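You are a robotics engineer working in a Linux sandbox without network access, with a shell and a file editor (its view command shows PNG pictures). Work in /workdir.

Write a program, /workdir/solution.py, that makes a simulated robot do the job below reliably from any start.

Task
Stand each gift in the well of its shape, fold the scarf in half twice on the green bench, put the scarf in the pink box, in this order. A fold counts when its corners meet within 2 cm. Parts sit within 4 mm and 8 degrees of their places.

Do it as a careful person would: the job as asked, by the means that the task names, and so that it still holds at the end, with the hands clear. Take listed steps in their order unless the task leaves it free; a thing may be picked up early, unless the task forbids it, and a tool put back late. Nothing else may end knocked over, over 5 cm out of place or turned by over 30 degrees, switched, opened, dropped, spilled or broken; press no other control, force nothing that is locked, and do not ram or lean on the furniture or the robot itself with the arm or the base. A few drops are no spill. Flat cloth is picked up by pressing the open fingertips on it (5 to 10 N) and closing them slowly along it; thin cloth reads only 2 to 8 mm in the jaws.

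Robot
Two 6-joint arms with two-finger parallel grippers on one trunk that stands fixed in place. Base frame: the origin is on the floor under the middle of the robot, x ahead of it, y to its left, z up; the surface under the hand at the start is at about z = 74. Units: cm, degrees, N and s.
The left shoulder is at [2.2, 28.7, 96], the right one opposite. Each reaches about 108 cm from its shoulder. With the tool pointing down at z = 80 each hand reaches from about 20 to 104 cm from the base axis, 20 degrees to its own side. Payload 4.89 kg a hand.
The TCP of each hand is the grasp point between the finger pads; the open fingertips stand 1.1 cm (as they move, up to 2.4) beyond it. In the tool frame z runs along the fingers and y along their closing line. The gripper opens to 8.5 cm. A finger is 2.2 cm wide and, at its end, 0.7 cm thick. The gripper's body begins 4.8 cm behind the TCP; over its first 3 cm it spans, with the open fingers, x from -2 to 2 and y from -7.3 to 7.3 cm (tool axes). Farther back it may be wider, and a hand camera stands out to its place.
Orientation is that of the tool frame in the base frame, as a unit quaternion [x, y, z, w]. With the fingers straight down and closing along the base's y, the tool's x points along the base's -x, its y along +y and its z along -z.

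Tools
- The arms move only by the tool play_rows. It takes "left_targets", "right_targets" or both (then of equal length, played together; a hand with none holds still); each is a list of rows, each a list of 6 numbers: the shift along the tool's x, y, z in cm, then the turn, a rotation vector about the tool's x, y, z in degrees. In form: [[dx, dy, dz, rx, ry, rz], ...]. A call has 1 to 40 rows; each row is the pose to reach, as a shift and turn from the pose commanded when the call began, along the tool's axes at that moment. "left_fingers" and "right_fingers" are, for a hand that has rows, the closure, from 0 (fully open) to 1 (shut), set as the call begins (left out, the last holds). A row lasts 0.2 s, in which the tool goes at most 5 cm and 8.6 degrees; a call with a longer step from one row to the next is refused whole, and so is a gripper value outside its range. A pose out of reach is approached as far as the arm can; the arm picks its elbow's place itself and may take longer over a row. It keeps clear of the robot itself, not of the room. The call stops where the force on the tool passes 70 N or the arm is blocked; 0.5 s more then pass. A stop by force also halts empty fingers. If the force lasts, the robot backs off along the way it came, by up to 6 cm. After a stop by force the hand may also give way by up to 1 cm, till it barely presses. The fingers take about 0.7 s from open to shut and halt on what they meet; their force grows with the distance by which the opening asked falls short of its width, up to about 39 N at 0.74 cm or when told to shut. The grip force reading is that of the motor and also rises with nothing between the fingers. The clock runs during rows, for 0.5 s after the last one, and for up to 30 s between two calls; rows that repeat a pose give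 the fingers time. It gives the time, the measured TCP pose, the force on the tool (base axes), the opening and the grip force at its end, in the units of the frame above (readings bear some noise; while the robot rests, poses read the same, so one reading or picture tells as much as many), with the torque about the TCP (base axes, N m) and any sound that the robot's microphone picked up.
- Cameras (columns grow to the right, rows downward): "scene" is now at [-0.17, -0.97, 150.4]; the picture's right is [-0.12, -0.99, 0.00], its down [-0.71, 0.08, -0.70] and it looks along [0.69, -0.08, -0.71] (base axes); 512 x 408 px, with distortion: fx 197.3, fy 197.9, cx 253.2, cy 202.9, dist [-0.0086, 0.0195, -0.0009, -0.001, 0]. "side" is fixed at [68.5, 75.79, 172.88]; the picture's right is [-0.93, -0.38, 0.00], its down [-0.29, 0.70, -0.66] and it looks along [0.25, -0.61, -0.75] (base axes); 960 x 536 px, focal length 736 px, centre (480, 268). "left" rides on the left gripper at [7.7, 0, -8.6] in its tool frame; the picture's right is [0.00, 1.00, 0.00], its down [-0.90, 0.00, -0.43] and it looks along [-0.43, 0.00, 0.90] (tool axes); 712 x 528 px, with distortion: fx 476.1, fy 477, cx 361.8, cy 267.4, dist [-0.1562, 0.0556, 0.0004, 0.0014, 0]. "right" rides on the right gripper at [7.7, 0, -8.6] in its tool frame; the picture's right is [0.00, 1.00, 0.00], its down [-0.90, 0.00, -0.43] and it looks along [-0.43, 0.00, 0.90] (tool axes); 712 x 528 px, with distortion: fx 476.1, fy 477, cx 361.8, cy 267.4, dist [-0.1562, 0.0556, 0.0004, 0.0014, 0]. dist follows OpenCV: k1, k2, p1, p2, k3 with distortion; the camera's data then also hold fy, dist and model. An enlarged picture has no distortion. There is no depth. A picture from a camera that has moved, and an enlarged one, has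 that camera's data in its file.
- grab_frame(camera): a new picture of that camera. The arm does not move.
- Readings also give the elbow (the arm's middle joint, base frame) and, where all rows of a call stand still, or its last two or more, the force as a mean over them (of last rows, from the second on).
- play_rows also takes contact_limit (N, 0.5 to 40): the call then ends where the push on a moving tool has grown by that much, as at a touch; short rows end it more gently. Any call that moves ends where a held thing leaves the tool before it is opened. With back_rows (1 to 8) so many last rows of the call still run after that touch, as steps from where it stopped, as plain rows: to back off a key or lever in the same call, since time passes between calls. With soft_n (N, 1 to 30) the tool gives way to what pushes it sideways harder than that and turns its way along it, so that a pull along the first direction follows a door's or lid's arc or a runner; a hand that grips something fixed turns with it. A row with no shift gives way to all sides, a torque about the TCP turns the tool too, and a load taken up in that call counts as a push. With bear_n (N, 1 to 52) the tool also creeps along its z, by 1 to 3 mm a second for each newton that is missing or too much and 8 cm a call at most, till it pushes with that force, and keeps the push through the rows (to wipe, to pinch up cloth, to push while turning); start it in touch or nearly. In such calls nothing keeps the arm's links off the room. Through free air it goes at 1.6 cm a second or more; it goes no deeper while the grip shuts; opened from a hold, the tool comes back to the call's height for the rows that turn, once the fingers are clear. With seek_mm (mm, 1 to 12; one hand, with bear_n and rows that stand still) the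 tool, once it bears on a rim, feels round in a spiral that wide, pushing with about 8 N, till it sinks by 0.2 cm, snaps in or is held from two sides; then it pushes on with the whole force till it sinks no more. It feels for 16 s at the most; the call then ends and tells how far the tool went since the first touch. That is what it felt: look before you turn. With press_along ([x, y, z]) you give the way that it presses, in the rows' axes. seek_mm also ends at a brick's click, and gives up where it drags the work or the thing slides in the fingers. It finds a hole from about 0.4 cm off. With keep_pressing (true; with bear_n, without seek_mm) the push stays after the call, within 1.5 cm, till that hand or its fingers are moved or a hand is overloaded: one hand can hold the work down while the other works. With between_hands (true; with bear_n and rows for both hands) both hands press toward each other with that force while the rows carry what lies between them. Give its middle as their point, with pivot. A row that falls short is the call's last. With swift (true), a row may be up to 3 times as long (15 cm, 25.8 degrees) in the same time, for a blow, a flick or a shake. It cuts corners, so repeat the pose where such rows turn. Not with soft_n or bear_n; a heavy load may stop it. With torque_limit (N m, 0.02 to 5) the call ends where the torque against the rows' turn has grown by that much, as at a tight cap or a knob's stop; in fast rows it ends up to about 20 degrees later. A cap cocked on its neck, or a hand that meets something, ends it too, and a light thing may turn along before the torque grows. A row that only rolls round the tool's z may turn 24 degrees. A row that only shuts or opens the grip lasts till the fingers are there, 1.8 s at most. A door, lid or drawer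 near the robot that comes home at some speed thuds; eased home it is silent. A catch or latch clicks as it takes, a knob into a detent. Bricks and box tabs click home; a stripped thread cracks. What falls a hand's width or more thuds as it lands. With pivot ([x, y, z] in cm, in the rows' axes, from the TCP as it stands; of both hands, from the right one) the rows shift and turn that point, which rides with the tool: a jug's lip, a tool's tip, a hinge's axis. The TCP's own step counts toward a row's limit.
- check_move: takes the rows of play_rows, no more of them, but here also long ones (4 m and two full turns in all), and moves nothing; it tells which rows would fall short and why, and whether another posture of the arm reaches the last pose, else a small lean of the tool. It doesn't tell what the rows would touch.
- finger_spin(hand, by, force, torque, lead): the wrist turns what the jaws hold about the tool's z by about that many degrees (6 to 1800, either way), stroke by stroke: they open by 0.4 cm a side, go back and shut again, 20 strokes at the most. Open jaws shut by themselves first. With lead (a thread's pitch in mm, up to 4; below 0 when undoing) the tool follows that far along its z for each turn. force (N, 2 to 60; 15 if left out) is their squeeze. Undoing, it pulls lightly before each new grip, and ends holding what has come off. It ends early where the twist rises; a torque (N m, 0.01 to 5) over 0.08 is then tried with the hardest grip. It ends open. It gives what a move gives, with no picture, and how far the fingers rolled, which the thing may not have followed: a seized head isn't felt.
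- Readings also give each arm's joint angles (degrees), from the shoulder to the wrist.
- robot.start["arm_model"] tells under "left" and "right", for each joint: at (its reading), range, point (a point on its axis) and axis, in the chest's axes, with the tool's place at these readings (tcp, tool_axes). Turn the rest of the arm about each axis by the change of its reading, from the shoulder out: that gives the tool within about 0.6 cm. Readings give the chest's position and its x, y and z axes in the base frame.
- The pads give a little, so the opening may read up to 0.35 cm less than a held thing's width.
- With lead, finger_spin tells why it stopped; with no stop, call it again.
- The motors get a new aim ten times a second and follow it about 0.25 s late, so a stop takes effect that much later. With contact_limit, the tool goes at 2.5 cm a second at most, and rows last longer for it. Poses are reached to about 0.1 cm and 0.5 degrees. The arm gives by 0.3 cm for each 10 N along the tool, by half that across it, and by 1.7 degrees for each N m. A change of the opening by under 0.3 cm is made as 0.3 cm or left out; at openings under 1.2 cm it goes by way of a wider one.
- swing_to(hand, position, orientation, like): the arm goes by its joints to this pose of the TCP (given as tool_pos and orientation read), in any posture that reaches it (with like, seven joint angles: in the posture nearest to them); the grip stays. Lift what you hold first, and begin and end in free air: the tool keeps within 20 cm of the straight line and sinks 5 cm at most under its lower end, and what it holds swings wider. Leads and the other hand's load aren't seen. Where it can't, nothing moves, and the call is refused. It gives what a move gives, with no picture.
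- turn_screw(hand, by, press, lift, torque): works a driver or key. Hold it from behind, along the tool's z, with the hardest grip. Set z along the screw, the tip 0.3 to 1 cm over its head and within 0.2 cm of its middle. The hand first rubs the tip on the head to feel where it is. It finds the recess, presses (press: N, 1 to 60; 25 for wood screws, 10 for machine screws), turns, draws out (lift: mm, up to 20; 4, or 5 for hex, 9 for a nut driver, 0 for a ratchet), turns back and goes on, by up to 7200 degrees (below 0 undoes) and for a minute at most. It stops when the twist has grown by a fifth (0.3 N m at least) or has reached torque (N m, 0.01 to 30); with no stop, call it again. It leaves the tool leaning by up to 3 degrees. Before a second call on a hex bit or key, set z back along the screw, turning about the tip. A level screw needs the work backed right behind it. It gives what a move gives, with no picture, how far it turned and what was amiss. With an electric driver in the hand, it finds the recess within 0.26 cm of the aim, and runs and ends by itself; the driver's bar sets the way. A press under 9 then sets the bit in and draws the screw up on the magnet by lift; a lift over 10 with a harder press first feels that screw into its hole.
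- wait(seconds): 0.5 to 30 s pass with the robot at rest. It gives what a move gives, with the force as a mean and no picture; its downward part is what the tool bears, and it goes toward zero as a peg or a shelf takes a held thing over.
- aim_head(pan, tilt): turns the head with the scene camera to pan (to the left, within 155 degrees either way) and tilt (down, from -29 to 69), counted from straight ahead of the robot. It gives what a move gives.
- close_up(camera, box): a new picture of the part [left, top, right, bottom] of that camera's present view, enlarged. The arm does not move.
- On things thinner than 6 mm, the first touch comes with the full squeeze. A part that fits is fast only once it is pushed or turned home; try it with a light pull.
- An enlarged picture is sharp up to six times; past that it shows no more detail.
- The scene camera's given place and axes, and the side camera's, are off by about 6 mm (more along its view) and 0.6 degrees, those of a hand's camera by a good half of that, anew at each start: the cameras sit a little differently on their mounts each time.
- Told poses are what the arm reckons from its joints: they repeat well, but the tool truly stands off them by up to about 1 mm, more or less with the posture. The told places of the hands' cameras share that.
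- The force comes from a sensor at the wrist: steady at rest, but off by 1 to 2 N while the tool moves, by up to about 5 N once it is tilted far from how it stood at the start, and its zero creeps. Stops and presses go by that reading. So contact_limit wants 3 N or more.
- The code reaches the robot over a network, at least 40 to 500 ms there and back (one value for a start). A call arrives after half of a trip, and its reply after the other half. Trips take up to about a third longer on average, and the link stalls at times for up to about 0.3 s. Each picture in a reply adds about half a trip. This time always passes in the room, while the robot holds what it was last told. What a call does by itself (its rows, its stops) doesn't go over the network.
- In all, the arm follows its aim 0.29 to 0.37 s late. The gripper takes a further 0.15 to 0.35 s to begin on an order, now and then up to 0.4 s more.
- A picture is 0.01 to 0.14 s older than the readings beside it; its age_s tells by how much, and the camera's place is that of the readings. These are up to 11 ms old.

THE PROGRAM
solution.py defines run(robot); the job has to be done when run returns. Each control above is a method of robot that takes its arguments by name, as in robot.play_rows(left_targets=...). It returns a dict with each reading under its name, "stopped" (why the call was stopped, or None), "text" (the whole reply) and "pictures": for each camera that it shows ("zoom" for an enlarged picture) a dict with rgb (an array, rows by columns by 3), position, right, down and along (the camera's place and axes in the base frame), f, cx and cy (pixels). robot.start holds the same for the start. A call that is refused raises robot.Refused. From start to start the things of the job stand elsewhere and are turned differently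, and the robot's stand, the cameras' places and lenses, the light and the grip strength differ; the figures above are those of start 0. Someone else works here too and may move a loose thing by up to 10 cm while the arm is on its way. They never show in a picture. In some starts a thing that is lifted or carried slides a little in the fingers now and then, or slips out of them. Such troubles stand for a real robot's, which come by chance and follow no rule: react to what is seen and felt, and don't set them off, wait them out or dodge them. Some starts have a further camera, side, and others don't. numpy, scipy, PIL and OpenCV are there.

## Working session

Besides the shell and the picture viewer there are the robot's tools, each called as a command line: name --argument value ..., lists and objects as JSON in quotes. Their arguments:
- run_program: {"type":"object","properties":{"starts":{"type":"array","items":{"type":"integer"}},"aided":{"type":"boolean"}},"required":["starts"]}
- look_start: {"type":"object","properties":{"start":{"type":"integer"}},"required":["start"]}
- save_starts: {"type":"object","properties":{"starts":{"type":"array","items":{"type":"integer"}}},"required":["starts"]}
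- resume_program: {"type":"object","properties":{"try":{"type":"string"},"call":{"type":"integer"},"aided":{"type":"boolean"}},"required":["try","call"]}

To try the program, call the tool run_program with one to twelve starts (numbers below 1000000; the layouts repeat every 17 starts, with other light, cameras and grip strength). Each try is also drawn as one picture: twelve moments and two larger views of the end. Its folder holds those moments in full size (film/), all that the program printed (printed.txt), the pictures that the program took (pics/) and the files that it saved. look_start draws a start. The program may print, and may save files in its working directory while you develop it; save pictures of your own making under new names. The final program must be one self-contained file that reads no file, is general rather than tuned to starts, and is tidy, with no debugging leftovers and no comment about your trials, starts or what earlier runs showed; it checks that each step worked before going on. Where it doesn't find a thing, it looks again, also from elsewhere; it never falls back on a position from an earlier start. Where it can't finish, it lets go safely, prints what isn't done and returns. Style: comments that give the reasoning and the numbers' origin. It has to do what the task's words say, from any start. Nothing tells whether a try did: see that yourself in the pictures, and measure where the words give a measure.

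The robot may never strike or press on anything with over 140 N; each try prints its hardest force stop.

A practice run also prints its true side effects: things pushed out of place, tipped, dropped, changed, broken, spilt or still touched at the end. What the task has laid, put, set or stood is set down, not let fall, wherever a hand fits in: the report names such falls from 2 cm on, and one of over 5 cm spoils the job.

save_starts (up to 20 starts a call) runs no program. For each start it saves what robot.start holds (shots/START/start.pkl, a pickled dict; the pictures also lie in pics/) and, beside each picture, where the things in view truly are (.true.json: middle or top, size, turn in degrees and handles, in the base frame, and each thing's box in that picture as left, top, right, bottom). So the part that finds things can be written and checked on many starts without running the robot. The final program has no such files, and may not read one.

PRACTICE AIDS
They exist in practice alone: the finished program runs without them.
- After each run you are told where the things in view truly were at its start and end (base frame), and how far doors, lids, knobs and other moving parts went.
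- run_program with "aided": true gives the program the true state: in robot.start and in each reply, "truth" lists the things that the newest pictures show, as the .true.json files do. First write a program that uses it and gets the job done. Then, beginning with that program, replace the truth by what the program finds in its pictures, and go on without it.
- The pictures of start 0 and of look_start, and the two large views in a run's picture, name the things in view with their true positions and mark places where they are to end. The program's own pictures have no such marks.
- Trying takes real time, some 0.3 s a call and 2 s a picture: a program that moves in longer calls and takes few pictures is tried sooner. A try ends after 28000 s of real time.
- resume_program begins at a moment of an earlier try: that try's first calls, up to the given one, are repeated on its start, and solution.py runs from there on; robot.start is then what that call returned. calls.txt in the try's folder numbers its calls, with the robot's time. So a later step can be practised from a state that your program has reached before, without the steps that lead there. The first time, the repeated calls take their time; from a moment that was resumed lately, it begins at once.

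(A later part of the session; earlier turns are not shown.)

```bash
cd /workdir; cat src/b_box.py src/c_gifts.py src/c2_stray.py
```

```text
# ---------------------------------------------------------------- the pink box
# Its frame stands on the bench under its middle, with y along its length, away from the wells.
# All sizes were measured in pictures from several sides.

BOX_SIZE = (24.5, 36.7)
BOX_RIM, BOX_FLOOR, INSERT_TOP, WELL_FLOOR = 3.0, 0.4, 2.2, 1.2     # heights over the bench
INSERT_EDGE = -6.0                                                  # the insert fills the box up to this y
INSERT = np.array([0.0, -12.0, INSERT_TOP])                         # its middle
COMPARTMENT = np.array([0.0, 6.0, BOX_FLOOR])                       # middle of the rest, 24 cm square
WELLS = {   # middle and rim; each rim stands 1.2 mm off its gift
    "locket box": ((-8.7, -9.36), oval(3.04, 4.44)),
    "scarf ring": ((-2.9, -9.36), oval(2.44, 2.44)),
    "pill box": ((2.9, -9.36), oval(3.44, 3.44)),
    "ring box": ((8.7, -9.36), rectangle(3.84, 3.84)),
    "brooch box": ((-5.8, -14.76), oval(4.27, 4.27, 6)),
    "lipstick case": ((0.0, -14.76), rectangle(2.34, 2.34)),
    "scent bottle": ((5.8, -14.76), rectangle(2.04, 4.04)),
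}
BENCH_GREEN, BOX_PINK, INSERT_CREAM, WELL_SHADE = (80, 110, 85), (210, 170, 170), (190, 178, 155), (125, 116, 100)


def brightness_and_tint(tones):
    """Tints count double: unlike brightness, they do not change in the shade of an arm."""
    mean = tones.mean(-1, keepdims=True)
    return (0.5 * mean + 2.0 * (tones - mean)).astype(np.float32)


def box_drawing(pitch):
    """The box from above, with a strip of bench round it."""
    grid = plan_grid(np.zeros(3), np.array(BOX_SIZE) / 2 + 2.5, pitch)
    drawing = np.full(grid.shape, BENCH_GREEN, np.uint8)

    def paint(outline, colour):
        corners = (outline - grid[0, 0, :2])[:, ::-1] / pitch
        cv2.fillPoly(drawing, [np.int32(corners * 16)], colour, cv2.LINE_AA, 4)

    paint(rectangle(*BOX_SIZE), BOX_PINK)
    paint(rectangle(23.8, 12.0) + INSERT[:2], INSERT_CREAM)
    for middle, rim in WELLS.values():
        paint(rim + middle, WELL_SHADE)
    return brightness_and_tint(np.log(drawing + 8.0))


def match_box(view, middle, half, pitch, yaws):
    """Slides and turns the drawing over the picture. Returns the best pose and its correlation."""
    drawing = box_drawing(pitch)
    tones = brightness_and_tint(view.tones)
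    level = plan_grid(np.zeros(3), np.add(half, np.array(drawing.shape[:2]) * pitch / 2), pitch)
    best = (-1.0, None)
    for yaw in yaws:
        grid = turn("z", yaw).apply(level.reshape(-1, 3)).reshape(level.shape) + middle
        scores = cv2.matchTemplate(sample(tones, view.project(grid + INSERT_TOP * UP)), drawing, cv2.TM_CCOEFF_NORMED)
        _, score, _, (column, row) = cv2.minMaxLoc(scores)
        if score > best[0]:
            best = (score, Pose(grid[row + len(drawing) // 2, column + drawing.shape[1] // 2], turn("z", yaw)))
    return best[1], best[0]


def fit_wells(pictures, box, mount, names, calibrate=False):
    """Lays the rims of these wells on the pictures' edges.

    With `calibrate` the camera's mount is fitted as well, which takes views from several sides.
    Returns the box, the mount and the share of the rims that was found in its place.
    """
    rims = [along_outline(WELLS[name][1] + WELLS[name][0], INSERT_TOP, 0.3) for name in names]
    points, along = (np.vstack(part) for part in zip(*rims))

    def unpack(x):
        return Pose(box.p + [x[0], x[1], 0], turn("z", x[2]) * box.r), x[3:] if calibrate else mount

    def misses(x):
        pose, guess = unpack(x)
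        off = [((View(picture, guess).project(pose.apply(points)) - found) * normals).sum(1)[clear]
               for picture, (found, normals, clear) in zip(pictures, edges)]
        return np.concatenate(off + [x * 0.5])      # a weak pull to the told values fixes what no view shows

    x = np.r_[0.0, 0.0, 0.0, mount if calibrate else []]
    for reach in (0.7, 0.45, 0.25, 0.12, 0.08):
        pose, guess = unpack(x)
        edges = []
        for view in (View(picture, guess) for picture in pictures):
            pixels, normals = edge_normals(view, pose.apply(points), pose.r.apply(along))
            scale = view.focal[0] / np.linalg.norm(pose.apply(points).mean(0) - view.origin)
            # Seen from above these normals point into the well, which is darker than the insert's top.
            found, step = strongest_step(view, pixels, normals, max(2, round(reach * scale)), lambda d: -d.mean(-1))
            edges.append((found, normals, step > 0.025))
        fit = least_squares(misses, x, loss="cauchy", f_scale=max(0.5, 4 * reach))
        x = fit.x
    return (*unpack(x), (np.abs(fit.fun[:-len(x)]) < 1.2).sum() / (len(points) * len(pictures)))


# ---------------------------------------------------------------- the gifts

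class Gift:
    """A prism with bevelled ends. Its frame is in the middle of its foot, turned as it stands in its well."""

    def __init__(self, name, colour, outline, size, body, bevel, period, grips, mark, grip_height=1.2, circle=None):
        self.name, self.tint, self.period = name, np.array(colour), period
        self.grips, self.mark, self.grip_height = grips, mark, grip_height
        levels = [(0.1, 0.0), (0.0, 0.15), (0.0, body - bevel), (bevel, body)]
        self.rings = np.array([[[x, y, z] for x, y in outline(*np.subtract(size, 2 * inset))] for inset, z in levels])
        self.circle = np.c_[oval(circle[0], circle[0]), [circle[1]] * 16] if circle else np.zeros((0, 3))
        self.hull = np.vstack([along_outline(outline(*size), z, 0.4)[0] for z in (0.0, body / 2, body)] + [self.circle])
        self.middle = np.array([0.0, 0.0, body / 2])

    def in_well(self):
        """The part of it that shows over the insert."""
        part = copy.copy(self)
        part.rings = np.maximum(self.rings, [-np.inf, -np.inf, INSERT_TOP - WELL_FLOOR])
        return part

    def edges(self, pose, view):
        """Points on the edges that this view shows, and the edges' directions."""
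        corners = pose.apply(self.rings.reshape(-1, 3))
        contour = corners[cv2.convexHull(view.project(corners).astype(np.float32), returnPoints=False)[:, 0]]
        shoulder, up = pose.apply(self.rings[2]), pose.r.apply(UP)
        lines = [np.stack([loop, np.roll(loop, -1, 0)], 1) for loop in (contour, shoulder, pose.apply(self.circle))]
        facing = (np.cross(lines[1][:, 1] - shoulder, up) * (view.origin - shoulder)).sum(1) > 0
        lines = np.vstack([lines[0], lines[1][facing], lines[2][:len(lines[2]) * int(up @ (view.origin - pose.p) > 0)]])
        steps = lines[:, 1] - lines[:, 0]
        ends = np.cumsum(np.linalg.norm(np.cross(steps, unit(view.origin - pose.p)), axis=1))
        place = np.interp((np.arange(70) + 0.5) / 70 * ends[-1], np.r_[0, ends], np.arange(len(ends) + 1))
        line = place.astype(int)
        return lines[line, 0] + steps[line] * (place - line)[:, None], unit(steps[line])


WHITE = np.array([0.17, 0.14])     # tints are taken against the bench's
FINGER_ROW = 340                    # from this row down, the fingers stand in a hand's picture
ANY_WAY = range(0, 180, 15)
# Tints and sizes were measured in pictures from several sides, the widths also with the jaws.
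# period: the turn after which it looks the same; grips: (width, directions in which the jaws may close);
# mark: height and width of the seam, band or cap that tells its top from its foot; circle: a cap or bore on top.
GIFTS = [
    Gift("ring box", (1.1, 0.2), lambda x, y: rectangle(x, y, 0.3), (3.6, 3.6), body=3.0, bevel=0.25,
         period=90, grips=[(3.6, (0, 90))], mark=(2.0, 0.25)),
    Gift("pill box", (0.25, -0.1), oval, (3.2, 3.2), body=2.4, bevel=0.15,
         period=0, grips=[(3.2, ANY_WAY)], mark=(1.6, 0.25)),
    Gift("scarf ring", (0.15, 0.1), oval, (2.2, 2.2), body=2.4, bevel=0.05,
         period=0, grips=[(2.2, ANY_WAY)], mark=None, circle=(1.36, 2.4)),
    Gift("locket box", (-0.15, 0.9), oval, (2.8, 4.2), body=2.6, bevel=0.35,
         period=180, grips=[(2.8, (0,)), (4.2, (90,))], mark=(1.75, 0.25)),
    Gift("brooch box", (-0.65, -0.3), lambda x, y: oval(x, y, 6), (4.0, 4.0), body=2.7, bevel=0.3,
         period=60, grips=[(3.46, (0, 60, 120))], mark=(1.8, 0.25)),
    Gift("scent bottle", (0.8, 0.3), lambda x, y: rectangle(x, y, 0.3), (1.8, 3.8), body=3.25, bevel=0.25,
         period=180, grips=[(1.8, (0,)), (3.8, (90,))], mark=(3.8, 0.9), circle=(1.1, 4.3)),
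    Gift("lipstick case", (0.1, 0.05), lambda x, y: rectangle(x, y, 0.15), (2.1, 2.1), body=6.4, bevel=0.1,
         period=90, grips=[(2.1, (0, 90))], mark=(2.6, 0.75), grip_height=3.3),
]


def edge_support(view, points, along, shifts, slack):
    """For each shift of these edges: how much of them lies on steps in tone that run their way, from 0 to 1."""
    normals = edge_normals(view, points, along)[1]
    normals *= max(1.3, slack * view.focal[0] / np.linalg.norm(points[0] - view.origin))
    pixels = view.project(points + shifts[:, None])
    across, lengthwise = (np.linalg.norm(sample(view.tones, pixels + way) - sample(view.tones, pixels - way), axis=-1)
                          for way in (normals, normals[:, ::-1] * [1, -1]))
    support = np.maximum(across - lengthwise, 0) / (across + lengthwise + 0.1)      # 0.1 is well over the grain
    return (support * view.shows(pixels)).mean(1)


def fit_gift(view, gift, pose, ways, axis, swing):
    """Searches from coarse to fine for the pose in which the gift's edges lie best on the picture's.

    It is shifted by up to each of `ways` and turned by up to `swing` about `axis`. Returns the pose and its support.
    """
    ways, turn_step = np.array(ways, float), 10.0
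    count = max(2, round(np.linalg.norm(ways, axis=1).max() / 0.15))
    for _ in range(3):
        shifts = np.array(list(itertools.product(np.linspace(-1, 1, 2 * count + 1), repeat=len(ways)))) @ ways
        slack = 0.6 * np.linalg.norm(ways, axis=1).max() / count        # a good half of the grid's pitch
        middle, best = pose.apply(gift.middle), (-1.0, None)
        for angle in np.arange(-round(swing / turn_step), round(swing / turn_step) + 1) * turn_step:
            turned = Pose(middle, Rotation.from_rotvec(angle * np.array(axis), degrees=True) * pose.r) * Pose(-gift.middle)
            support = edge_support(view, *gift.edges(turned, view), shifts, slack)
            if support.max() > best[0]:
                best = (support.max(), turned + shifts[support.argmax()])
        pose, ways, count = best[1], ways / count, 3
        swing, turn_step = min(swing, turn_step * 0.67), turn_step / 3
    return pose, best[0]


def tint(tones):
    return tones[..., [0, 2]] - tones[..., [1]]


def tint_error(view, gift, pose, bench_tint):
    """How far the gift's tint is from its own, which glare may wash out by two thirds toward that of white."""
    outline = view.project(pose.apply(gift.hull))
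    inside = outline.mean(0) + np.multiply.outer([0.5, 0.8], outline - outline.mean(0))
    seen = np.median(tint(sample(view.tones, inside)).reshape(-1, 2), 0) - bench_tint
    return min(np.linalg.norm(seen - WHITE - share * (gift.tint - WHITE)) for share in np.linspace(0.33, 1, 9))


def odd_spots(view, grid):
    """The places of a plan grid, 0.25 cm fine, where something of a gift's size stands out from its surroundings."""
    pixels = view.project(grid)
    looks = sample(brightness_and_tint(view.tones), pixels)
    looks = np.clip((looks - np.median(looks, (0, 1))) * 50 + 128, 0, 255).astype(np.uint8)
    odd = np.linalg.norm(looks.astype(np.float32) - cv2.medianBlur(looks, 45), axis=-1) / 50
    odd = cv2.GaussianBlur(np.minimum(odd, 0.5), (0, 0), 3.5)
    peaks = (odd == cv2.dilate(odd, np.ones((15, 15)))) & (odd > 0.15)
    return grid[peaks & view.shows(pixels, 15) & (pixels[..., 1] < FINGER_ROW)]


def hand_clearance(pose, opening, points):
    """The least distance from the gripper and its camera to these points."""
    local = pose.inv().apply(points)
    behind = tip_length(opening) - local[:, 2]          # its outline, by the given sizes, from the fingertips back
    half_x = np.interp(behind, [0, 3.5, 5, 7.2, 9, 14], [1.1, 1.2, 1.5, 2.0, 3.8, 5.0])
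    half_y = opening / 2 + np.interp(behind, [0, 1.3, 3.7, 5.5, 9], [0.8, 1.0, 2.2, 3.2, 3.4])
    gaps = np.c_[np.abs(local[:, 0]) - half_x, np.abs(local[:, 1]) - half_y, -behind]
    camera = np.linalg.norm(local - CAMERA, axis=1) - 2.3
    return np.minimum(np.linalg.norm(np.maximum(gaps, 0), axis=1), camera).min()


# ---------------------------------------------------------------- a gift that has fallen and may lie any way

def colours_of(view, gift, pose):
    """Some 300 colours from inside the gift's outline."""
    outline = view.project(pose.apply(gift.hull))
    inside = np.zeros(view.tones.shape[:2], np.uint8)
    cv2.fillConvexPoly(inside, cv2.convexHull(np.int32(0.85 * outline + 0.15 * outline.mean(0))), 1)
    colours = brightness_and_tint(view.tones)[inside > 0]
    return colours[::max(1, len(colours) // 300)]


def likeness(view, colours):
    """For each pixel, from 0 to 1: how much nearer its colour is to these than to what is common in the picture."""
    looks = brightness_and_tint(view.tones)[::3, ::3]
    flat = looks.reshape(-1, 3)
    own, common = cKDTree(colours).query(flat, [15])[0], cKDTree(flat[::17]).query(flat, [50])[0]
    return cv2.resize((common / (common + own + 1e-6)).reshape(looks.shape[:2]).astype(np.float32), tuple(view.size))


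def best_blob(views, colours, grid):
    """The point of a grid in space that looks most like the middle of a thing with these colours, and how much."""
    score = 0
    for view in views:
        pixels = view.project(grid)
        likely = sample(cv2.GaussianBlur(likeness(view, colours), (0, 0), 15), pixels)      # 15 pixels are 0.8 cm
        score = score + likely * (view.shows(pixels) & (pixels[..., 1] < FINGER_ROW + 60)) / len(views)
    return grid[score.argmax()], score.max()


def cube(half, count):
    return np.array(list(itertools.product(np.linspace(-half, half, count), repeat=3)))


def mark_contrast(views, gift, pose):
    """How much the gift's seam, band or cap stands out from what is over and under it."""
    z, half = gift.mark
    points, along = along_outline(gift.circle[:, :2] if z > gift.rings[3, 0, 2] else gift.rings[1, :, :2], z, 0.2)
    normals, points, up = pose.r.apply(np.cross(along, UP)), pose.apply(points), pose.r.apply(UP)
    total = 0.0
    for view in views:
        facing = points[(normals * unit(view.origin - points)).sum(1) > 0.3]
        if len(facing):
            heights = np.add.outer(np.linspace(-0.25, 0.25, 11), [-half, 0, half])         # the pose is that uncertain
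            under, on, over = np.moveaxis(sample(view.tones, view.project(facing + heights[..., None, None] * up)), 1, 0)
            total += np.sqrt(np.maximum(((on - under) * (on - over)).sum(-1), 0)).sum(1).max()
    return total


def fit_stray(views, gift, middle):
    """Fits all six freedoms of the gift to the edges in several pictures. Returns the pose and its support."""
    def rated(point, rotation, shifts, slack):
        pose = Pose(point, rotation) * Pose(-gift.middle)
        support = np.mean([edge_support(view, *gift.edges(pose, view), shifts, slack) for view in views], 0)
        return support.max(), point + shifts[support.argmax()], rotation

    def refined(fit, angle):
        for turns in np.eye(3):
            rotations = (Rotation.from_rotvec(share * angle * turns, degrees=True) * fit[2] for share in (0, -1, 1))
            fit = max((rated(fit[1], r, cube(angle / 45, 3), angle / 50) for r in rotations), key=lambda fit: fit[0])
        return fit

    # Either way up it has nearly the same outline, so its axis is tried over half a sphere, in steps of 20 degrees.
    fits = [rated(middle, Rotation.from_euler("ZYZ", [way, tilt, roll], degrees=True), cube(0.9, 5), 0.3)
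            for tilt in (0, 20, 40, 60, 80) for way in np.linspace(0, 360, 1 + tilt // 5, endpoint=False)
            for roll in range(0, max(gift.period, 1), 22)]
    for keep, angle in ((16, 14), (10, 10), (6, 7), (4, 5), (3, 3), (2, 2)):
        fits = [refined(fit, angle) for fit in sorted(fits, key=lambda fit: -fit[0])[:keep]]
    support, point, rotation = max(fits, key=lambda fit: fit[0])
    poses = [Pose(point, rotation * turn("x", flip)) * Pose(-gift.middle) for flip in (0, 180)]
    if not gift.mark:
        return min(poses, key=lambda pose: pose.tilt), support
    note("  marks", [round(float(mark_contrast(views, gift, pose)), 1) for pose in poses])
    return max(poses, key=lambda pose: mark_contrast(views, gift, pose)), support
```

```bash
cd /workdir; cat src/d_station.py src/g_run.py dev/hook.py dev/g3.py dev/g27.py
```

```text
# ---------------------------------------------------------------- the bench

class Station:
    """The robot at its bench. All measuring is done with the right hand's camera, calibrated on the box."""

    def __init__(self, robot):
        self.robot, self.arms = robot, Arms(robot)
        self.camera_in_hand = self.arms.pose("right").inv() * View(robot.start["pictures"]["right"]).told
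        self.mount = np.zeros(6)
        self.level = 74.0           # the bench's height as told, until it has been touched
        self.box = None

    def look(self):
        return View(self.robot.grab_frame(camera="right")["pictures"]["right"], self.mount)

    def hand_in(self, view):
        """The right hand's pose at the moment of this picture."""
        return view.told * self.camera_in_hand.inv()

    def travel(self, hand, goal, opening=None):
        """Takes an empty hand there, over the tops of all things: the tallest stands 7.6 cm high, in its well."""
        here = self.arms.pose(hand)
        safe = self.level + 8.6 + tip_length(0)
        if here.p[2] < safe - 0.3:
            self.arms.go({hand: [here.at_height(safe)] * 2}, step=3)
        self.arms.go({hand: [goal.at_height(max(goal.p[2], safe))] + [goal] * 3}, opening=opening)

    def look_at(self, point, height, slant):
        """A picture with this point in its middle; where the arm is too short, from nearer its shoulder."""
        inward = np.sign(-42 - point[1])        # the right arm stands at y = -42
        for more, aside in ((0, 0), (8, 0), (8, 8), (16, 8), (16, 16), (24, 16), (32, 20)):
            slopes = np.tan(np.radians([min(slant + more, 55), aside]))
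            pose = camera_at(point + height * np.array([-slopes[0], inward * slopes[1], 1]), 0, min(slant + more, 55))
            if self.arms.reaches("right", [pose]):
                self.travel("right", pose, FULL_OPENING)
                return self.look()
        raise Trouble(f"there is no view of {np.round(point)}")

    def look_round(self, point):
        """Pictures of this point from near, from the left, the front and the right."""
        views = []
        for yaw in (-65, 0, 65):
            for less in (0, 15, 30):        # the nearer to the front, the less the arm has to stretch
                way = yaw - np.sign(yaw) * less
                pose = camera_at(point + 24 * UP - (11 + less / 5) * heading(way), way, 32 + less / 3)
                if self.arms.reaches("right", [pose]):
                    self.travel("right", pose, FULL_OPENING)
                    views.append(self.look())
                    break
        if len(views) < 2:
            raise Trouble(f"there are no near views of {np.round(point)}")
        return views

    def park(self, hand):
        self.travel(hand, Pose([48, 48 * SIDE[hand], self.level + 28], fingers_down()), FULL_OPENING)

    def clear_hands(self):
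        """Lays down on the bench what the hands still hold, and parks them."""
        holding = [hand for hand in SIDE if self.arms.grips_gift(hand) or self.arms.opening(hand) < 1.0]
        if holding:
            inner = self.box.p[0] - 19          # the bench begins 26 cm before the box's middle
            over = {hand: self.arms.pose(hand) + [max(0, inner - self.arms.pose(hand).p[0]), 0, 2] for hand in holding}
            self.arms.move({hand: [pose] for hand, pose in over.items()}, step=1.5)
            down = {hand: [pose.at_height(self.level + 3.5)] for hand, pose in over.items()}
            self.arms.move(down, step=0.5, contact_limit=4)
            self.arms.set_jaws(holding, FULL_OPENING)
        for hand in SIDE:
            self.park(hand)

    def sight_box(self, near):
        """Finds the box to a few millimetres with the hand's camera. Returns it and how well it matches."""
        for _ in range(2):          # once more if it is well off the picture's middle
            view = self.look_at(near.p + [5, 0, 0], 46, 24)         # from here the fingers hide none of it
            box, match = match_box(view, near.p, (14, 14), 0.4, near.yaw + np.arange(-24, 25, 2))
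            note("  sight", box.p, round(box.yaw), round(match, 2))
            if np.linalg.norm(box.p - near.p) < 5:
                break
            near = box
        return box, match

    def find_box(self):
        """Spots the box with the head's camera and confirms it with the hand's; else looks round, the hands parked."""
        picture, sightings = self.robot.start["pictures"]["scene"], []
        self.park("left")
        for pan in (-10, -35, 15, None):
            box, match = match_box(View(picture), [85, 0, self.level], (45, 60), 1.0, range(0, 360, 8))
            note("  spot", box.p, round(box.yaw), round(match, 2))
            if match > 0.5:
                with contextlib.suppress(Trouble):
                    sightings.append(self.sight_box(box))
            # In full view it matches by 0.8 or more; mistaken by a quarter or half turn, by 0.7 at most.
            box, match = max(sightings, key=lambda sighting: sighting[1], default=(None, 0))
            if match > (0.55 if pan is None else 0.75):
                return box
            if pan is not None:
                self.park("right")
                self.robot.aim_head(pan=pan, tilt=45)
                picture = self.robot.grab_frame(camera="scene")["pictures"]["scene"]
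        raise Trouble("the pink box was not found")

    def survey(self):
        """Feels for the bench's height, then fits the box and the camera's mount to views of the wells from four places."""
        box = self.find_box()
        pictures = [self.look_at(box.apply([-3, -6, 0]), 36, 8).picture]
        self.travel("right", tips_at(box.apply(COMPARTMENT + [-5, 0, 1.5]), fingers_down(), FULL_OPENING))
        self.arms.touch("right", 3.5)
        self.level = self.arms.pose("right").p[2] - tip_length(FULL_OPENING) - BOX_FLOOR
        box = box.at_height(self.level)
        for yaw, place in ((90, [-1, -15.5, 15]), (0, [-5, -12, 15]), (-90, [-4, -8.5, 15])):
            self.travel("right", Pose(box.apply(place), fingers_down(yaw)))
            pictures.append(self.look().picture)
        self.box, self.mount, found = fit_wells(pictures, box, self.mount, list(WELLS), calibrate=True)
        note("cal", self.box.p, self.box.yaw, self.mount, found, self.level)
        if found < 0.5:
            raise Trouble("the wells were not made out")

    def fit_box(self, near):
        """Fits the box anew to near views of its wells, which it returns. With gifts in them 0.6 of the rims show."""
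        views = self.look_round(near.apply(INSERT))
        box, _, found = fit_wells([view.picture for view in views], near, self.mount, list(WELLS))
        corners = along_outline(rectangle(BOX_SIZE[0], 12.0) + INSERT[:2], 0, 6)[0]
        note("  refit", box.p - self.box.p, round(box.yaw - self.box.yaw, 2), round(found, 2))
        if found > 0.3 and np.abs(box.apply(corners) - self.box.apply(corners)).max() > 0.1:      # the fit's own scatter
            self.box = box
        return views

    def follow_box(self):
        """The box is light: someone may have moved it, or a gift that slid down in the jaws may have brushed it."""
        box, match = self.sight_box(self.box)
        self.fit_box(box if match > 0.55 else self.box)

    def ground(self, points):
        """The height of the bench, the box's floor or the insert's top under these points."""
        local = self.box.inv().apply(points)
        inside = (np.abs(local[..., :2]) < np.array(BOX_SIZE) / 2).all(-1)
        return self.level + inside * np.where(local[..., 1] < INSERT_EDGE, INSERT_TOP, BOX_FLOOR)

    def bench_tint(self, view):
        """The bench's tint in this picture: the commonest one among the greenish."""
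        tints = tint(view.tones[:FINGER_ROW:4, ::4]).reshape(-1, 2)
        green = tints[tints.sum(1) <= np.percentile(tints.sum(1), 30)]
        return np.median(green, 0)


# ---------------------------------------------------------------- the job

def run(robot):
    station = Station(robot)
    to_do = ["standing the gifts in their wells", "the first fold", "the second fold", "putting the scarf in the box"]
    try:
        station.survey()
        GiftPlacer(station).run()
        to_do.pop(0)
        folder = ScarfFolder(station)
        piece = folder.first_fold()
        note("FOLD 1", station.arms.now["clock"], REC.n)
        to_do.pop(0)
        piece = folder.second_fold(piece)
        note("FOLD 2", station.arms.now["clock"], REC.n)
        to_do.pop(0)
        folder.pack(piece)
        note("DONE", station.arms.now["clock"], REC.n)
    except (Trouble, robot.Refused) as trouble:
        note("TROUBLE", trouble, REC.n)
        print(f"Not done: {', '.join(to_do)}. Reason: {trouble}.")
    try:
        station.clear_hands()
    except (Trouble, robot.Refused) as trouble:
        print(f"The hands could not be parked: {trouble}.")


# ======================= development only
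import pickle as _pk, builtins as _b
_log=open('log.txt','w')
def note(*a): _b.print(*a,file=_log,flush=True)
np.set_printoptions(precision=2,suppress=True,linewidth=200)
REC=None
def err(gift,pose):
    t=REC.truth.get(gift.name)
    if not t: return ''
    e=pose.apply([0,0,gift.hull[:,2].max()/2])-t['centre']
    return 'err %s tilt %s%s'%(e,t.get('tilt'),'' if gift.name in REC.seen else ' (old)')
class Rec:
    def __init__(s,robot):
        global REC; REC=s
        s.r=robot; s.start=robot.start; s.Refused=robot.Refused; s.n=0; s.truth={t['name']:t for t in robot.start.get('truth',[]) if 'top' not in t}; s.seen={}; s.last=robot.start; s.k=0; s.job=None
    def __getattr__(s,name):
        f=getattr(s.r,name)
        def g(**kw):
            rep=f(**kw); s.n+=1
            if 'right_tool_pos' in rep and name!='check_move':
                s.last=rep
                if rep['stopped'] and 'as much as was asked' not in rep['stopped']: note('   STOP call',s.n,rep['clock'],rep['stopped'])
                x=[l for l in rep['text'].split('\n') if 'sound' in l or 'hear' in l or 'thud' in l]
                if x: note('   SOUND',s.n,x)
            if rep.get('pictures'):
                s.seen={t['name']:t for t in rep.get('truth',[]) if 'top' not in t}
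                for n,t in s.seen.items():
                    o=s.truth.get(n)
                    if o and 'centre' in t and np.linalg.norm(np.subtract(o['centre'],t['centre']))>.6 and n in WELLS and t.get('foot_top_z',[99])[0]<74.1: note('   MOVED',n,o['centre'],t['centre'],t.get('tilt'),'call',s.n,'pic',s.k)
                s.truth.update(s.seen)
                p=dict(list(rep['pictures'].values())[0]); p['rgb']=cv2.imencode('.png',p['rgb'][...,::-1])[1]
                import sys; fr=sys._getframe(1); chain=[]
                while fr and len(chain)<6: chain.append(fr.f_code.co_name); fr=fr.f_back
                j=s.job; b=getattr(j,'box',None)
                _pk.dump({'pic':p,'truth':rep.get('truth'),'call':s.n,'tag':' '.join(c for c in chain if c not in('look','look_at','run')),'last':{k:v for k,v in s.last.items() if k not in('pictures','truth','arm_model')},
                          'mount':getattr(j,'mount',None),'bench':getattr(j,'level',None),'box':b and (b.p,b.yaw)},open('p%03d.pkl'%s.k,'wb')); s.k+=1
            return rep
        return g
def peek(F,tag,shoot=True):
    if 'truth' not in REC.start: return
    if shoot: REC.grab_frame(camera='scene')
    t=REC.seen.get('scarf')
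    if not t: note('    ',tag,'not seen'); return
    c=F.frame.inv().apply(t['own_corners']); d=cdist(c,c)[np.triu_indices(4,1)]
    note('    ',tag,np.round(c,1).tolist(),'d',np.round(d,1).tolist(),'top',round(t.get('top_z',0)-F.frame.p[2],1))
def restore(robot,run):
    import glob,re
    R=Rec(robot); R.start.setdefault('truth',[]); S=Station.__new__(Station); R.job=S; S.robot=R; S.arms=Arms(R)
    d=_pk.load(open(sorted(glob.glob(f'/workdir/runs/{run}/p[0-9]*.pkl'))[-1],'rb')); S.mount=d['mount']; S.level=d['bench']; S.box=Pose(d['box'][0],turn('z',d['box'][1]))
    F=ScarfFolder.__new__(ScarfFolder); F.station=S; F.arms=S.arms
    e=[l for l in open(f'/workdir/runs/{run}/log.txt') if l.startswith('edge')][-1]; note(e.strip()); x,y,sl=map(float,e.split()[1:4]); F.frame=Pose([x-CELL/2,y,S.level],turn('z',-np.degrees(np.arctan(sl))))
    return R,S,F
def variant():
    import os
    for k in range(100):
        try: os.mkdir(f'/workdir/dev/q/{k}'); note('variant',k); return k
        except FileExistsError: pass
def gaps(F,tag):
    REC.grab_frame(camera='scene'); c=F.frame.inv().apply(REC.seen['scarf']['own_corners'])
    note('   gaps',tag,np.round(c[:3]-c[3],1).tolist(),'max',round(cdist(c,c).max(),1))
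def restore2(robot,run,edge):
    R=Rec(robot); R.start.setdefault('truth',[]); S=Station.__new__(Station); R.job=S; S.robot=R; S.arms=Arms(R)
    p,yaw,S.mount,_=_pk.load(open(f'/workdir/runs/{run}/cal.pkl','rb')); S.level=74.0; S.box=Pose(p,turn('z',yaw))
    F=ScarfFolder.__new__(ScarfFolder); F.station=S; F.arms=S.arms; F.frame=Pose([*edge,74.0])
    return R,S,F
def trace(R,F):
    mv=F.arms.move
    def move(paths,**kw):
        r=mv(paths,**kw)
        note('  call',R.n,r,{k:v for k,v in kw.items()},[(h,F.frame.inv().apply(F.arms.pose(h).p),F.arms.now[h+'_wrist_force']) for h in paths]); peek(F,'   ')
        return r
    F.arms.move=move
_run0=run
def _i(s,robot,_init=Station.__init__): _init(s,robot); robot.job=s
Station.__init__=_i
def run(robot): _run0(Rec(robot))
def run(robot):
    R=Rec(robot); R.start.setdefault('truth',[]); S=Station.__new__(Station); R.job=S; S.robot=R; S.arms=A=Arms(R)
    S.mount=np.array([0.25,0.21,-0.81,-0.19,-0.19,-0.24]); S.level=74.0; S.box=Pose([84.04,-23.41,74.0],turn('z',-0.04))
    if 'right_tool_pos' not in A.now: note('keys',list(A.now)); A.now=R.wait(seconds=0.5)
    G=GiftPlacer(S); g=GIFTS[5]; A.asked['right']=0.6
    hand=A.pose('right'); held=hand.inv()*Pose([89.77,-37.98,79.43],turn('z',-179.49))
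    well=G.well(g); well=Pose(well.p,turn('z',180-0.04)); put=well*held.inv()
    def show(tag):
        rep=R.grab_frame(camera='right'); h=A.pose('right'); d=put.inv()*h
        note(tag,h.p-put.p,np.degrees(d.r.as_rotvec()),A.now['right_wrist_force'],A.now['right_ft_torque'],A.opening('right'),A.now['stopped'])
        for t in rep.get('truth',[]):
            if t['name'] in('scent bottle','pink box'): note('     ',{k:v for k,v in t.items() if k!='box'})
    mv=A.move
    def move(paths,**kw):
        s=mv(paths,**kw); h=A.pose('right'); d=put.inv()*h
        note('   mv',kw,paths['right'][-1].p-put.p,'->',h.p-put.p,np.degrees(d.r.as_rotvec()),A.now['right_wrist_force'],s); return s
    A.move=move
    show('begin')
    for x,y in ((0,0),(0.13,0)):
        aim=put+x*heading(put.yaw); above=aim+1.5*UP
        A.go({HAND:[A.pose(HAND).at_height(above.p[2]),above,above]},step=1); A.settle(HAND,above); show('above')
        A.move({HAND:[aim+-0.8*UP]},step=0.2,contact_limit=4); show('down')
        if A.pose(HAND).p[2]<put.p[2]+.4: break
```

```bash
cd /workdir; cat src/f_scarf.py
```

```text
# ---------------------------------------------------------------- steps 2 and 3: the scarf
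# A pinch from above gathers the cloth and crumples its corners. So the hem to be lifted is first slid out over the
# bench's front edge, where the jaws can take it flat, by its two faces.
# Poses are in the bench's frame: its origin is on that edge, x leads in over the bench, y to the left.

BOTH = ("left", "right")
SCARF = 36.0            # its side, measured in pictures
# So much of it stands out over the edge, by the length that lies across the edge. One layer droops by 0.7 cm then, and
# hangs down from 4 cm on. Four layers are stiffer, and need more in the jaws to keep together.
OVERHANG = {SCARF: 2.4, SCARF / 2: 2.8}
WORK_Y = 22.5           # turned about its middle, the folded scarf sweeps 20 cm round it and has to clear the box
CELL = 0.15             # of the plan views


def full_length(side):
    """What a side that measures so much is meant to be: the whole scarf's or half of that."""
    return SCARF if side > 0.75 * SCARF else SCARF / 2


class Drag(NamedTuple):
    """How the scarf is slid: the hands' poses in its frame, for the ways out and in, and each hand's push."""
    outward: dict
    inward: dict
    force: float


class Piece:
    """The scarf as it lies: the smallest rectangle round it, and its two near corners."""

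    def __init__(self, points):
        (x, y), sides, angle = cv2.minAreaRect(points[:, :2].astype(np.float32))
        sides = np.add(sides, CELL)             # the points are the middles of cells
        self.depth, self.width = sides if abs(wrap(angle, 180)) < 45 else sides[::-1]
        self.pose = Pose([x, y, 0], turn("z", wrap(angle, 90)))
        # Ripples bend the hems, so each corner is taken from the 4 cm of hem on either side of it.
        local = self.pose.inv().apply(points)
        lacking = full_length(self.depth) - self.depth
        self.corners = {}
        for hand, side in SIDE.items():
            inward = np.c_[local[:, 0] + self.depth / 2, self.width / 2 - side * local[:, 1]]
            x, y = (np.median([inward[np.abs(inward[:, 1 - axis] - at) < 0.3, axis].min(initial=9)
                               for at in (1.8, 2.6, 3.4)]) for axis in (0, 1))
            if lacking > 1.8 and self.pose.p[0] - self.depth / 2 < -1:
                x = -lacking        # more than a ripple takes up: it hangs down over the edge
            self.corners[hand] = self.pose.apply([x - CELL / 2 - self.depth / 2, side * (self.width / 2 - y + CELL / 2), 0])
        across = self.corners["left"] - self.corners["right"]
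        self.hem = Pose(self.corners["right"] + across / 2, turn("z", -np.degrees(np.arctan2(across[0], across[1]))))

    def measures(self, depth, width):
        """Corners that miss each other by 2 cm make a fold 1 cm too deep, or 2 cm too wide."""
        return abs(self.depth - depth) < 1.2 and abs(self.width - width) < 2.0


def jaws_ahead(hand, pitch, toe=0.0):
    """One finger over the other, pitched up from straight down; the camera is outside, the tips toed in."""
    return turn("y", -pitch) * turn("x", -SIDE[hand] * toe) * fingers_down(-90 * SIDE[hand])


def pressing(x, y, yaw, lean=0.0):
    """The open fingertips on the cloth at this place."""
    return tips_at([x, y, 0], fingers_down(yaw, lean), FULL_OPENING)


def largest_patch(mask):
    count, labels, stats, _ = cv2.connectedComponentsWithStats(mask.astype(np.uint8))
    return labels == 1 + stats[1:, cv2.CC_STAT_AREA].argmax() if count > 1 else np.zeros(mask.shape, bool)


def border(grid, inside, shown):
    """The straight line on which `inside` begins, going down the grid's rows: a point and a direction, or None."""
    rows, columns = inside.argmax(0), np.arange(inside.shape[1])
    clear = (rows > 0) & shown[rows - 1, columns]
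    if clear.sum() > len(columns) / 2:
        slope, first = theilslopes(rows[clear] - 0.5, columns[clear], method="joint")[:2]
        down, across = grid[1, 0] - grid[0, 0], grid[0, 1] - grid[0, 0]
        if np.median(np.abs(first + slope * columns - rows + 0.5)[clear]) * np.linalg.norm(down) < 0.2:
            return grid[0, 0] + first * down, unit(across + slope * down)
    return None


def frame_on(line, y):
    """The frame with its y axis on this line and its origin at this y."""
    point, way = line
    return Pose(point + way * (y - point[1]) / way[1], turn("z", -np.degrees(np.arctan(way[0] / way[1]))))


class ScarfFolder:
    def __init__(self, station):
        self.station, self.arms = station, station.arms
        self.frame = self.find_edge()

    # ---- looking

    def plan_tints(self, view, grid):
        """The tints at these points against the bench's, and which of the points the picture shows."""
        pixels = view.project(grid)
        tints = tint(sample(view.tones, pixels)) - self.station.bench_tint(view)
        return cv2.GaussianBlur(tints.astype(np.float32), (0, 0), 1), view.shows(pixels) & (pixels[..., 1] < FINGER_ROW)

    def blue_at(self, view, grid):
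        """Which of these points of the bench's frame have the scarf's tint, and which the picture shows."""
        tints, shown = self.plan_tints(view, self.frame.apply(grid.reshape(-1, 3)).reshape(grid.shape))
        return shown & (tints[..., 1] > 0.42), shown        # its border and ground have 0.8, white and pink under 0.3

    def find_edge(self):
        """The bench's frame: on the line where the green ends before the box, abreast of the box's left wall."""
        box = self.station.box
        y = box.apply([0, BOX_SIZE[1] / 2, 0])[1]
        for ahead in (-20, -28, -14):
            place = box.p + [ahead, 8, 0]
            grid = plan_grid(place + [-5, 0, 0], (12, 16), CELL)
            tints, shown = self.plan_tints(self.station.look_at(place, 36, 0), grid)
            line = border(grid, largest_patch(shown & (np.linalg.norm(tints, axis=-1) < 0.13)), shown)
            if line:
                note("edge", frame_on(line, y).p[0] + CELL / 2, y, line[1][0] / line[1][1])
                return frame_on(line, y)
        raise Trouble("the bench's front edge was not found")

    def far_corner(self, expected):
        """From over the half-made fold: the far right corner, as a frame with its y axis along the far hem."""
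        view = self.station.look()
        grids = (plan_grid(expected + [0, 7.5, 0], (4, 6), CELL / 3)[::-1],
                 plan_grid(expected + [-4.5, 0, 0], (2.5, 3.5), CELL / 3).swapaxes(0, 1))
        hem, side = (border(grid, *self.blue_at(view, grid)) for grid in grids)
        note("  far corner", expected, hem and frame_on(hem, expected[1]).p, hem and frame_on(hem, 0).yaw, side and side[0][1] + side[1][1] * (expected[0] - side[0][0]) / side[1][0])
        if not (hem and side):
            return Pose(expected)
        return frame_on(hem, side[0][1] + side[1][1] * (expected[0] - side[0][0]) / side[1][0])

    def measure(self, near, height=0.1):
        """Looks at the scarf, from more places if need be, till all of its outline has been seen."""
        self.station.park("left")
        grid = plan_grid(np.array([30.0, 10.0, height]), (37.5, 45), CELL)
        box = self.frame.inv() * self.station.box
        known = grid[..., 1] < box.apply([0, INSERT_EDGE - 1, 0])[1]        # the gifts' colours are kept out
        blue = np.zeros(known.shape, bool)
        elsewhere = [np.array([x, y, 0.0]) for x, y in ((15, 25), (40, 25), (10, -10), (45, -10))]
        for _ in range(5):
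            view = self.station.look_at(self.frame.apply(near + np.array([5, -5, 0])), 46, 24)
            seen_blue, shown = self.blue_at(view, grid)
            blue |= seen_blue & ~known
            known |= shown
            patch = cv2.morphologyEx(blue.astype(np.uint8), cv2.MORPH_OPEN, np.ones((3, 3)))
            patch = largest_patch(cv2.morphologyEx(patch, cv2.MORPH_CLOSE, np.ones((11, 11))))   # bridges the stripe
            unseen = (cv2.dilate(patch.astype(np.uint8), np.ones((7, 7))) > 0) & ~known
            if patch.sum() * CELL ** 2 < 40:
                near = elsewhere.pop(0) if elsewhere else near
            elif unseen.any():
                near = np.median(grid[unseen], 0)
            else:
                piece = Piece(grid[patch])
                note("  piece", piece.pose.p[:2], round(piece.pose.yaw, 1), round(piece.depth, 2), round(piece.width, 2), "near", piece.corners["left"][:2], piece.corners["right"][:2], "views", _ + 1)
                peek(self, "true", False)
                return piece
        raise Trouble("the scarf was not found")

    # ---- sliding it over the bench

    def on_bench(self, paths):
        return {hand: [self.frame * pose for pose in path] for hand, path in paths.items()}

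    def close_in(self, goals, opening):
        """Brings the hands to these poses, each from its own side, so that the arms keep clear of each other."""
        for hand in sorted(goals, reverse=True):        # the right hand first: it is still over the scarf, looking
            self.station.travel(hand, goals[hand] + [0, 10 * SIDE[hand], 0], opening)
        self.arms.go({hand: [goal] * 2 for hand, goal in goals.items()})

    def hands_off(self, hands=BOTH):
        """Lifts the hands and parts them again. They halt in between, as the cloth may else be swept along."""
        self.arms.go({hand: [self.arms.pose(hand) + 2 * UP] for hand in hands}, step=1)
        shifts = {hand: ([0, 0, 1.5], [-1, 3 * SIDE[hand], 6], [-3, 10 * SIDE[hand], 9]) for hand in hands}
        self.arms.go({hand: [self.arms.pose(hand) + shift for shift in shifts[hand]] for hand in hands}, step=3)

    def slide(self, grips, force, way, spread=0.0):
        """Presses the open fingertips on the scarf and takes it along `way`, a list of its poses.

        `grips` are the hands' poses in the scarf's own frame; `spread` moves them apart to draw it smooth.
        """
        self.close_in({hand: self.frame * way[0] * grip + 5 * UP for hand, grip in grips.items()}, FULL_OPENING)
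        self.arms.go(self.on_bench({hand: [way[0] * grip + 1.6 * UP] * 2 for hand, grip in grips.items()}), step=3)
        paths = {}
        for hand, grip in grips.items():
            self.arms.touch(hand, 3.0)
            grip = grip.at_height(self.arms.pose(hand).p[2] - self.frame.p[2])
            # The first three rows stand still while the push builds up.
            paths[hand] = [way[0] * grip] * 3 + [pose * (grip + [0, SIDE[hand] * spread, 0]) for pose in way[1:]]
        self.arms.move(self.on_bench(paths), step=1.5, bear_n=force)       # the next picture tells how it went
        note("  slid", None, [(self.arms.now[h + "_wrist_force"], self.arms.pose(h).p - (self.frame * paths[h][-1]).p) for h in paths])
        peek(self, "pressed")
        self.hands_off()

    def line_up(self, piece, drag, least):
        """Slides the scarf till its near corners stand out over the edge, by `least` or more. Returns how it lies then."""
        goal = Pose([-OVERHANG[full_length(piece.depth)], WORK_Y, 0])
        for _ in range(5):
            too_far = any(corner[0] < goal.p[0] - 0.7 for corner in piece.corners.values())
            too_short = any(corner[0] > -least for corner in piece.corners.values())
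            if not (too_far or too_short) and abs(piece.hem.p[1] - WORK_Y) < 2:
                return piece
            # A ripple in the open scarf is drawn smooth on the way; cloth that is taut already would pucker.
            slack = SCARF - piece.width if full_length(piece.width) == SCARF else 0
            spread = slack / 2 + 0.15 if slack > 0.3 else 0
            self.slide(drag.inward if too_far else drag.outward, drag.force, [piece.hem, goal], spread)
            piece = self.measure(goal.p + [piece.depth / 2, 0, 0])
        raise Trouble("the scarf could not be lined up with the bench's edge")

    def quarter_turn(self, piece, grips, force, xs):
        """Turns the piece clockwise till its right side hangs over the edge; its middle passes through `xs` meanwhile.

        Returns how it lies then, and how to slide it on by the same places.
        """
        last = piece.width / 2 - OVERHANG[full_length(piece.width)] - 0.3       # the cloth ends 0.3 cm behind the fingers
        shares = np.linspace(0, 1, 11)
        xs = np.interp(shares, np.linspace(0, 1, len(xs) + 2), [piece.pose.p[0], *xs, last])
        ys = np.interp(shares, [0, 0.3], [piece.pose.p[1], WORK_Y])
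        self.slide(grips, force, [Pose([x, y, 0], turn("z", piece.pose.yaw * (1 - share) - 90 * share))
                                  for x, y, share in zip(xs, ys, shares)])
        turned = {hand: Pose([piece.width / 2, 0, 0], turn("z", -90)) * grip for hand, grip in grips.items()}
        return self.measure(np.array([piece.width / 2, WORK_Y, 0])), Drag(turned, turned, force)

    # ---- lifting it

    def take_hem(self, spots, rotation):
        """Shuts each hand on the overhanging cloth, its fingertips at its (x, y). Tells whether all caught it.

        `rotation(hand, pitch)` is how the hand is turned; at over 56 degrees the left wrist may meet the trunk.
        """
        def at(out, z, pitch=56):
            return {hand: self.frame * tips_at([min(x - out, -0.1), y, z], rotation(hand, pitch))      # short of the edge
                    for hand, (x, y) in spots.items()}

        def through(*stations):
            return {hand: [poses[hand] for poses in stations] for hand in spots}

        self.close_in(at(1, 14, 25), 7.25)
        self.arms.go(through(at(0.5, 3, 49), at(0.5, 3, 49)))
        # Closing, the lower finger would meet the drooping hem end on and tuck it under. So it first goes below it,
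        # close to the bench, and lifts it level; then the hand draws back by as much as that finger still comes forward.
        under, lifted, shut = at(-3, -0.6), at(-0.55, 0.6), at(0, 0.4)
        self.arms.go(through(at(0, -0.6), at(0, -0.6), under, under), step=1.5)
        self.arms.move(through(*[under] * 4), opening=2.5)
        peek(self, "under")
        self.arms.move(through(lifted, lifted), step=0.5)
        peek(self, "lifted")
        self.arms.move(through(*[shut] * 5), opening=0.0)
        note("  hem", [(self.arms.opening(h), self.arms.now[h + "_wrist_force"], self.arms.pose(h).p - shut[h].p) for h in spots])
        peek(self, "gripped")
        if all(0.06 < self.arms.opening(hand) < 1.0 for hand in spots):         # cloth reads 0.15, nothing 0
            return True
        self.arms.set_jaws(spots, 7.25)
        self.arms.go(through(at(0.5, 3, 49), at(1, 14, 25)))
        self.hands_off(spots)
        return False

    def bring_to_grip(self, piece, drag, least, spots, rotation):
        """Lines the piece up and takes its hem at `spots(piece)`; where the jaws miss it, looks and tries again."""
        for _ in range(3):
            piece = self.line_up(piece, drag, least)
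            if self.take_hem(spots(piece), rotation):
                return spots(piece)
            piece = self.measure(piece.pose.p)
        raise Trouble("the jaws did not catch the scarf's hem")

    def fold(self, piece, drag, toe, short):
        """Lays the near corners on the far ones; `short` is how far before these the jaws let go."""
        bite = 1.2          # so much of the hem goes into the jaws

        def inside_corners(piece):
            return {hand: (x + bite, y - 1.6 * SIDE[hand]) for hand, (x, y, _) in piece.corners.items()}

        spots = self.bring_to_grip(piece, drag, bite, inside_corners, lambda hand, pitch: jaws_ahead(hand, pitch, toe))
        side = spots["right"][1] - 1.6

        def follow(origin, way, step):
            paths = {hand: [origin * tips_at([x, spots[hand][1] - side, z], jaws_ahead(hand, pitch, toe))
                            for x, z, pitch in way] for hand in BOTH}
            self.arms.go(self.on_bench(paths), step=step)

        # Drawn out taut, the scarf slides toward the robot till its middle lies some 2.3 cm in from the edge.
        out = (-12.5, 6.5, 18)          # x, z and pitch
        follow(Pose([0, side, 0]), [(-3.2, 1.2, 42), out, out], 1.5)
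        far = Pose([SCARF - bite - np.hypot(*out[:2]) - 0.25, side, 0])         # the last is its sag
        # The way over leaves the cloth 3 cm of slack, so that the crease lags behind its place till the last stroke.
        top = (2, 13.5, 16)
        follow(far + [-SCARF / 2, 0, 0], [(-13.3, 8, 18), (-9.1, 11.6, 18), (-3.8, 13.5, 18), top, top], 2)
        far = self.far_corner(far.p + 0.1 * UP).at_height(0)
        peek(self, "top", False)
        # Held closer to the bench, the corners would be bent round the fingertips and stay curled. From here the last
        # 4 cm of cloth lean over and lie down flat, as far beyond the fingertips as these are high.
        end = (-short, 3.1, -8)
        follow(far, [(-11.6, 11.7, 5), (-7.6, 9, 0), (-5, 6, -5), (-1 - short, 4.2, -8), end, end], 2)
        peek(self, "over")
        self.arms.move({hand: [self.arms.pose(hand)] * 4 for hand in BOTH}, opening=FULL_OPENING)
        self.hands_off()
        return self.measure(np.array([11, WORK_Y, 0]))

    # ---- the three steps

    def first_fold(self):
        # Cloth that is pushed ahead of the fingers ripples, so they hold its leading side, as far as the arms reach.
        outward, inward = ({hand: pressing(x, 11.5 * SIDE[hand], 0) for hand in BOTH} for x in (4.5, 20))
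        piece = self.fold(self.measure(np.array([18.0, 25.0, 0.0])), Drag(outward, inward, 8), toe=0, short=2.25)
        if not piece.measures(SCARF / 2, SCARF):
            raise Trouble("the corners of the first fold do not meet")
        return piece

    def second_fold(self, piece):
        # Each hand has a fingertip near the open corners, where the lower layer would else lag behind and pucker.
        # They push with 4 N only: the bench's drag under a harder pressing fingertip crumples that layer too.
        ends = {"left": pressing(3.3, 11, -45), "right": pressing(2.2, -14, 90)}
        piece, drag = self.quarter_turn(piece, ends, 4, (16.3, 18.4, 18.8, 18.0))
        piece = self.fold(piece, drag, toe=15, short=2.3)
        if not piece.measures(SCARF / 2, SCARF / 2):
            raise Trouble("the corners of the second fold do not meet")
        return piece

    def pack(self, piece):
        """Takes all four layers near their open corner and lays the scarf in the box, far corner first."""
        # One hand turns it, both fingertips along the open side; flattening the creases would push the top layer out.
        piece, drag = self.quarter_turn(piece, {"right": pressing(1.2, -3.5, 90)}, 8, (11.8, 10.6, 9.0))
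        note("TURNED", self.arms.now["clock"], REC.n)
        self.station.follow_box()
        start = self.bring_to_grip(piece, drag, 2.15, lambda piece: {"right": (-0.3, piece.corners["right"][1] + 3.2)},
                                   lambda hand, pitch: jaws_ahead("left", pitch))["right"]
        start = np.array([*start, 0.4])

        # Hanging from there, the scarf runs away from the fingers at 32 degrees to its side. It is bent about the
        # level line across that way, so that it neither twists nor fans out.
        def hung(point, bend, yaw=0):
            bent = Rotation.from_rotvec(bend * heading(32 + 90), degrees=True) * jaws_ahead("left", 90)
            return tips_at(point, turn("z", yaw) * bent)

        lift = [hung(start + along * heading(32) + up * UP, bend)
                for along, up, bend in ((0.5, 4, 40), (4.5, 12, 70), (7, 19, 85), (7, 24, 85))]
        self.arms.go(self.on_bench({"right": lift}), step=2)
        peek(self, "hang")
        box, end = self.station.box, COMPARTMENT + [5.1, -5.7, 0]
        lay = [box * hung(end + along * heading(32 + 90) + up * UP, bend, 90)
               for along, up, bend in ((28, 24, 85), (26, 20, 85), (19, 16, 80), (12, 10, 75), (5, 5.2, 70))]
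        last = [box * tips_at(end + shift, turn("z", 90) * jaws_ahead("left", pitch))
                for shift, pitch in (([0, 0, 2.4], 22), ([0, -1.5, 6], 20), ([0, -2, 14], 10))]
        self.arms.go({"right": lay[:2]}, step=2.5, swing=6)
        self.arms.go({"right": lay[2:] + last[:1]}, step=1.5)
        peek(self, "laid")
        self.arms.move({"right": last[:1] * 4}, opening=5)
        self.arms.go({"right": last[1:]}, step=2)
        piece = self.measure(self.frame.inv().apply(box.apply(COMPARTMENT)), BOX_FLOOR + 0.3)
        outline = (box.inv() * self.frame * piece.pose).apply(along_outline(rectangle(piece.depth, piece.width), 0, 2)[0])
        note("  in box", np.abs(outline - COMPARTMENT).max(0))
        if np.abs(outline - COMPARTMENT).max() > BOX_SIZE[0] / 2 or not piece.measures(SCARF / 2, SCARF / 2):
            raise Trouble("the scarf does not lie folded inside the box")
```

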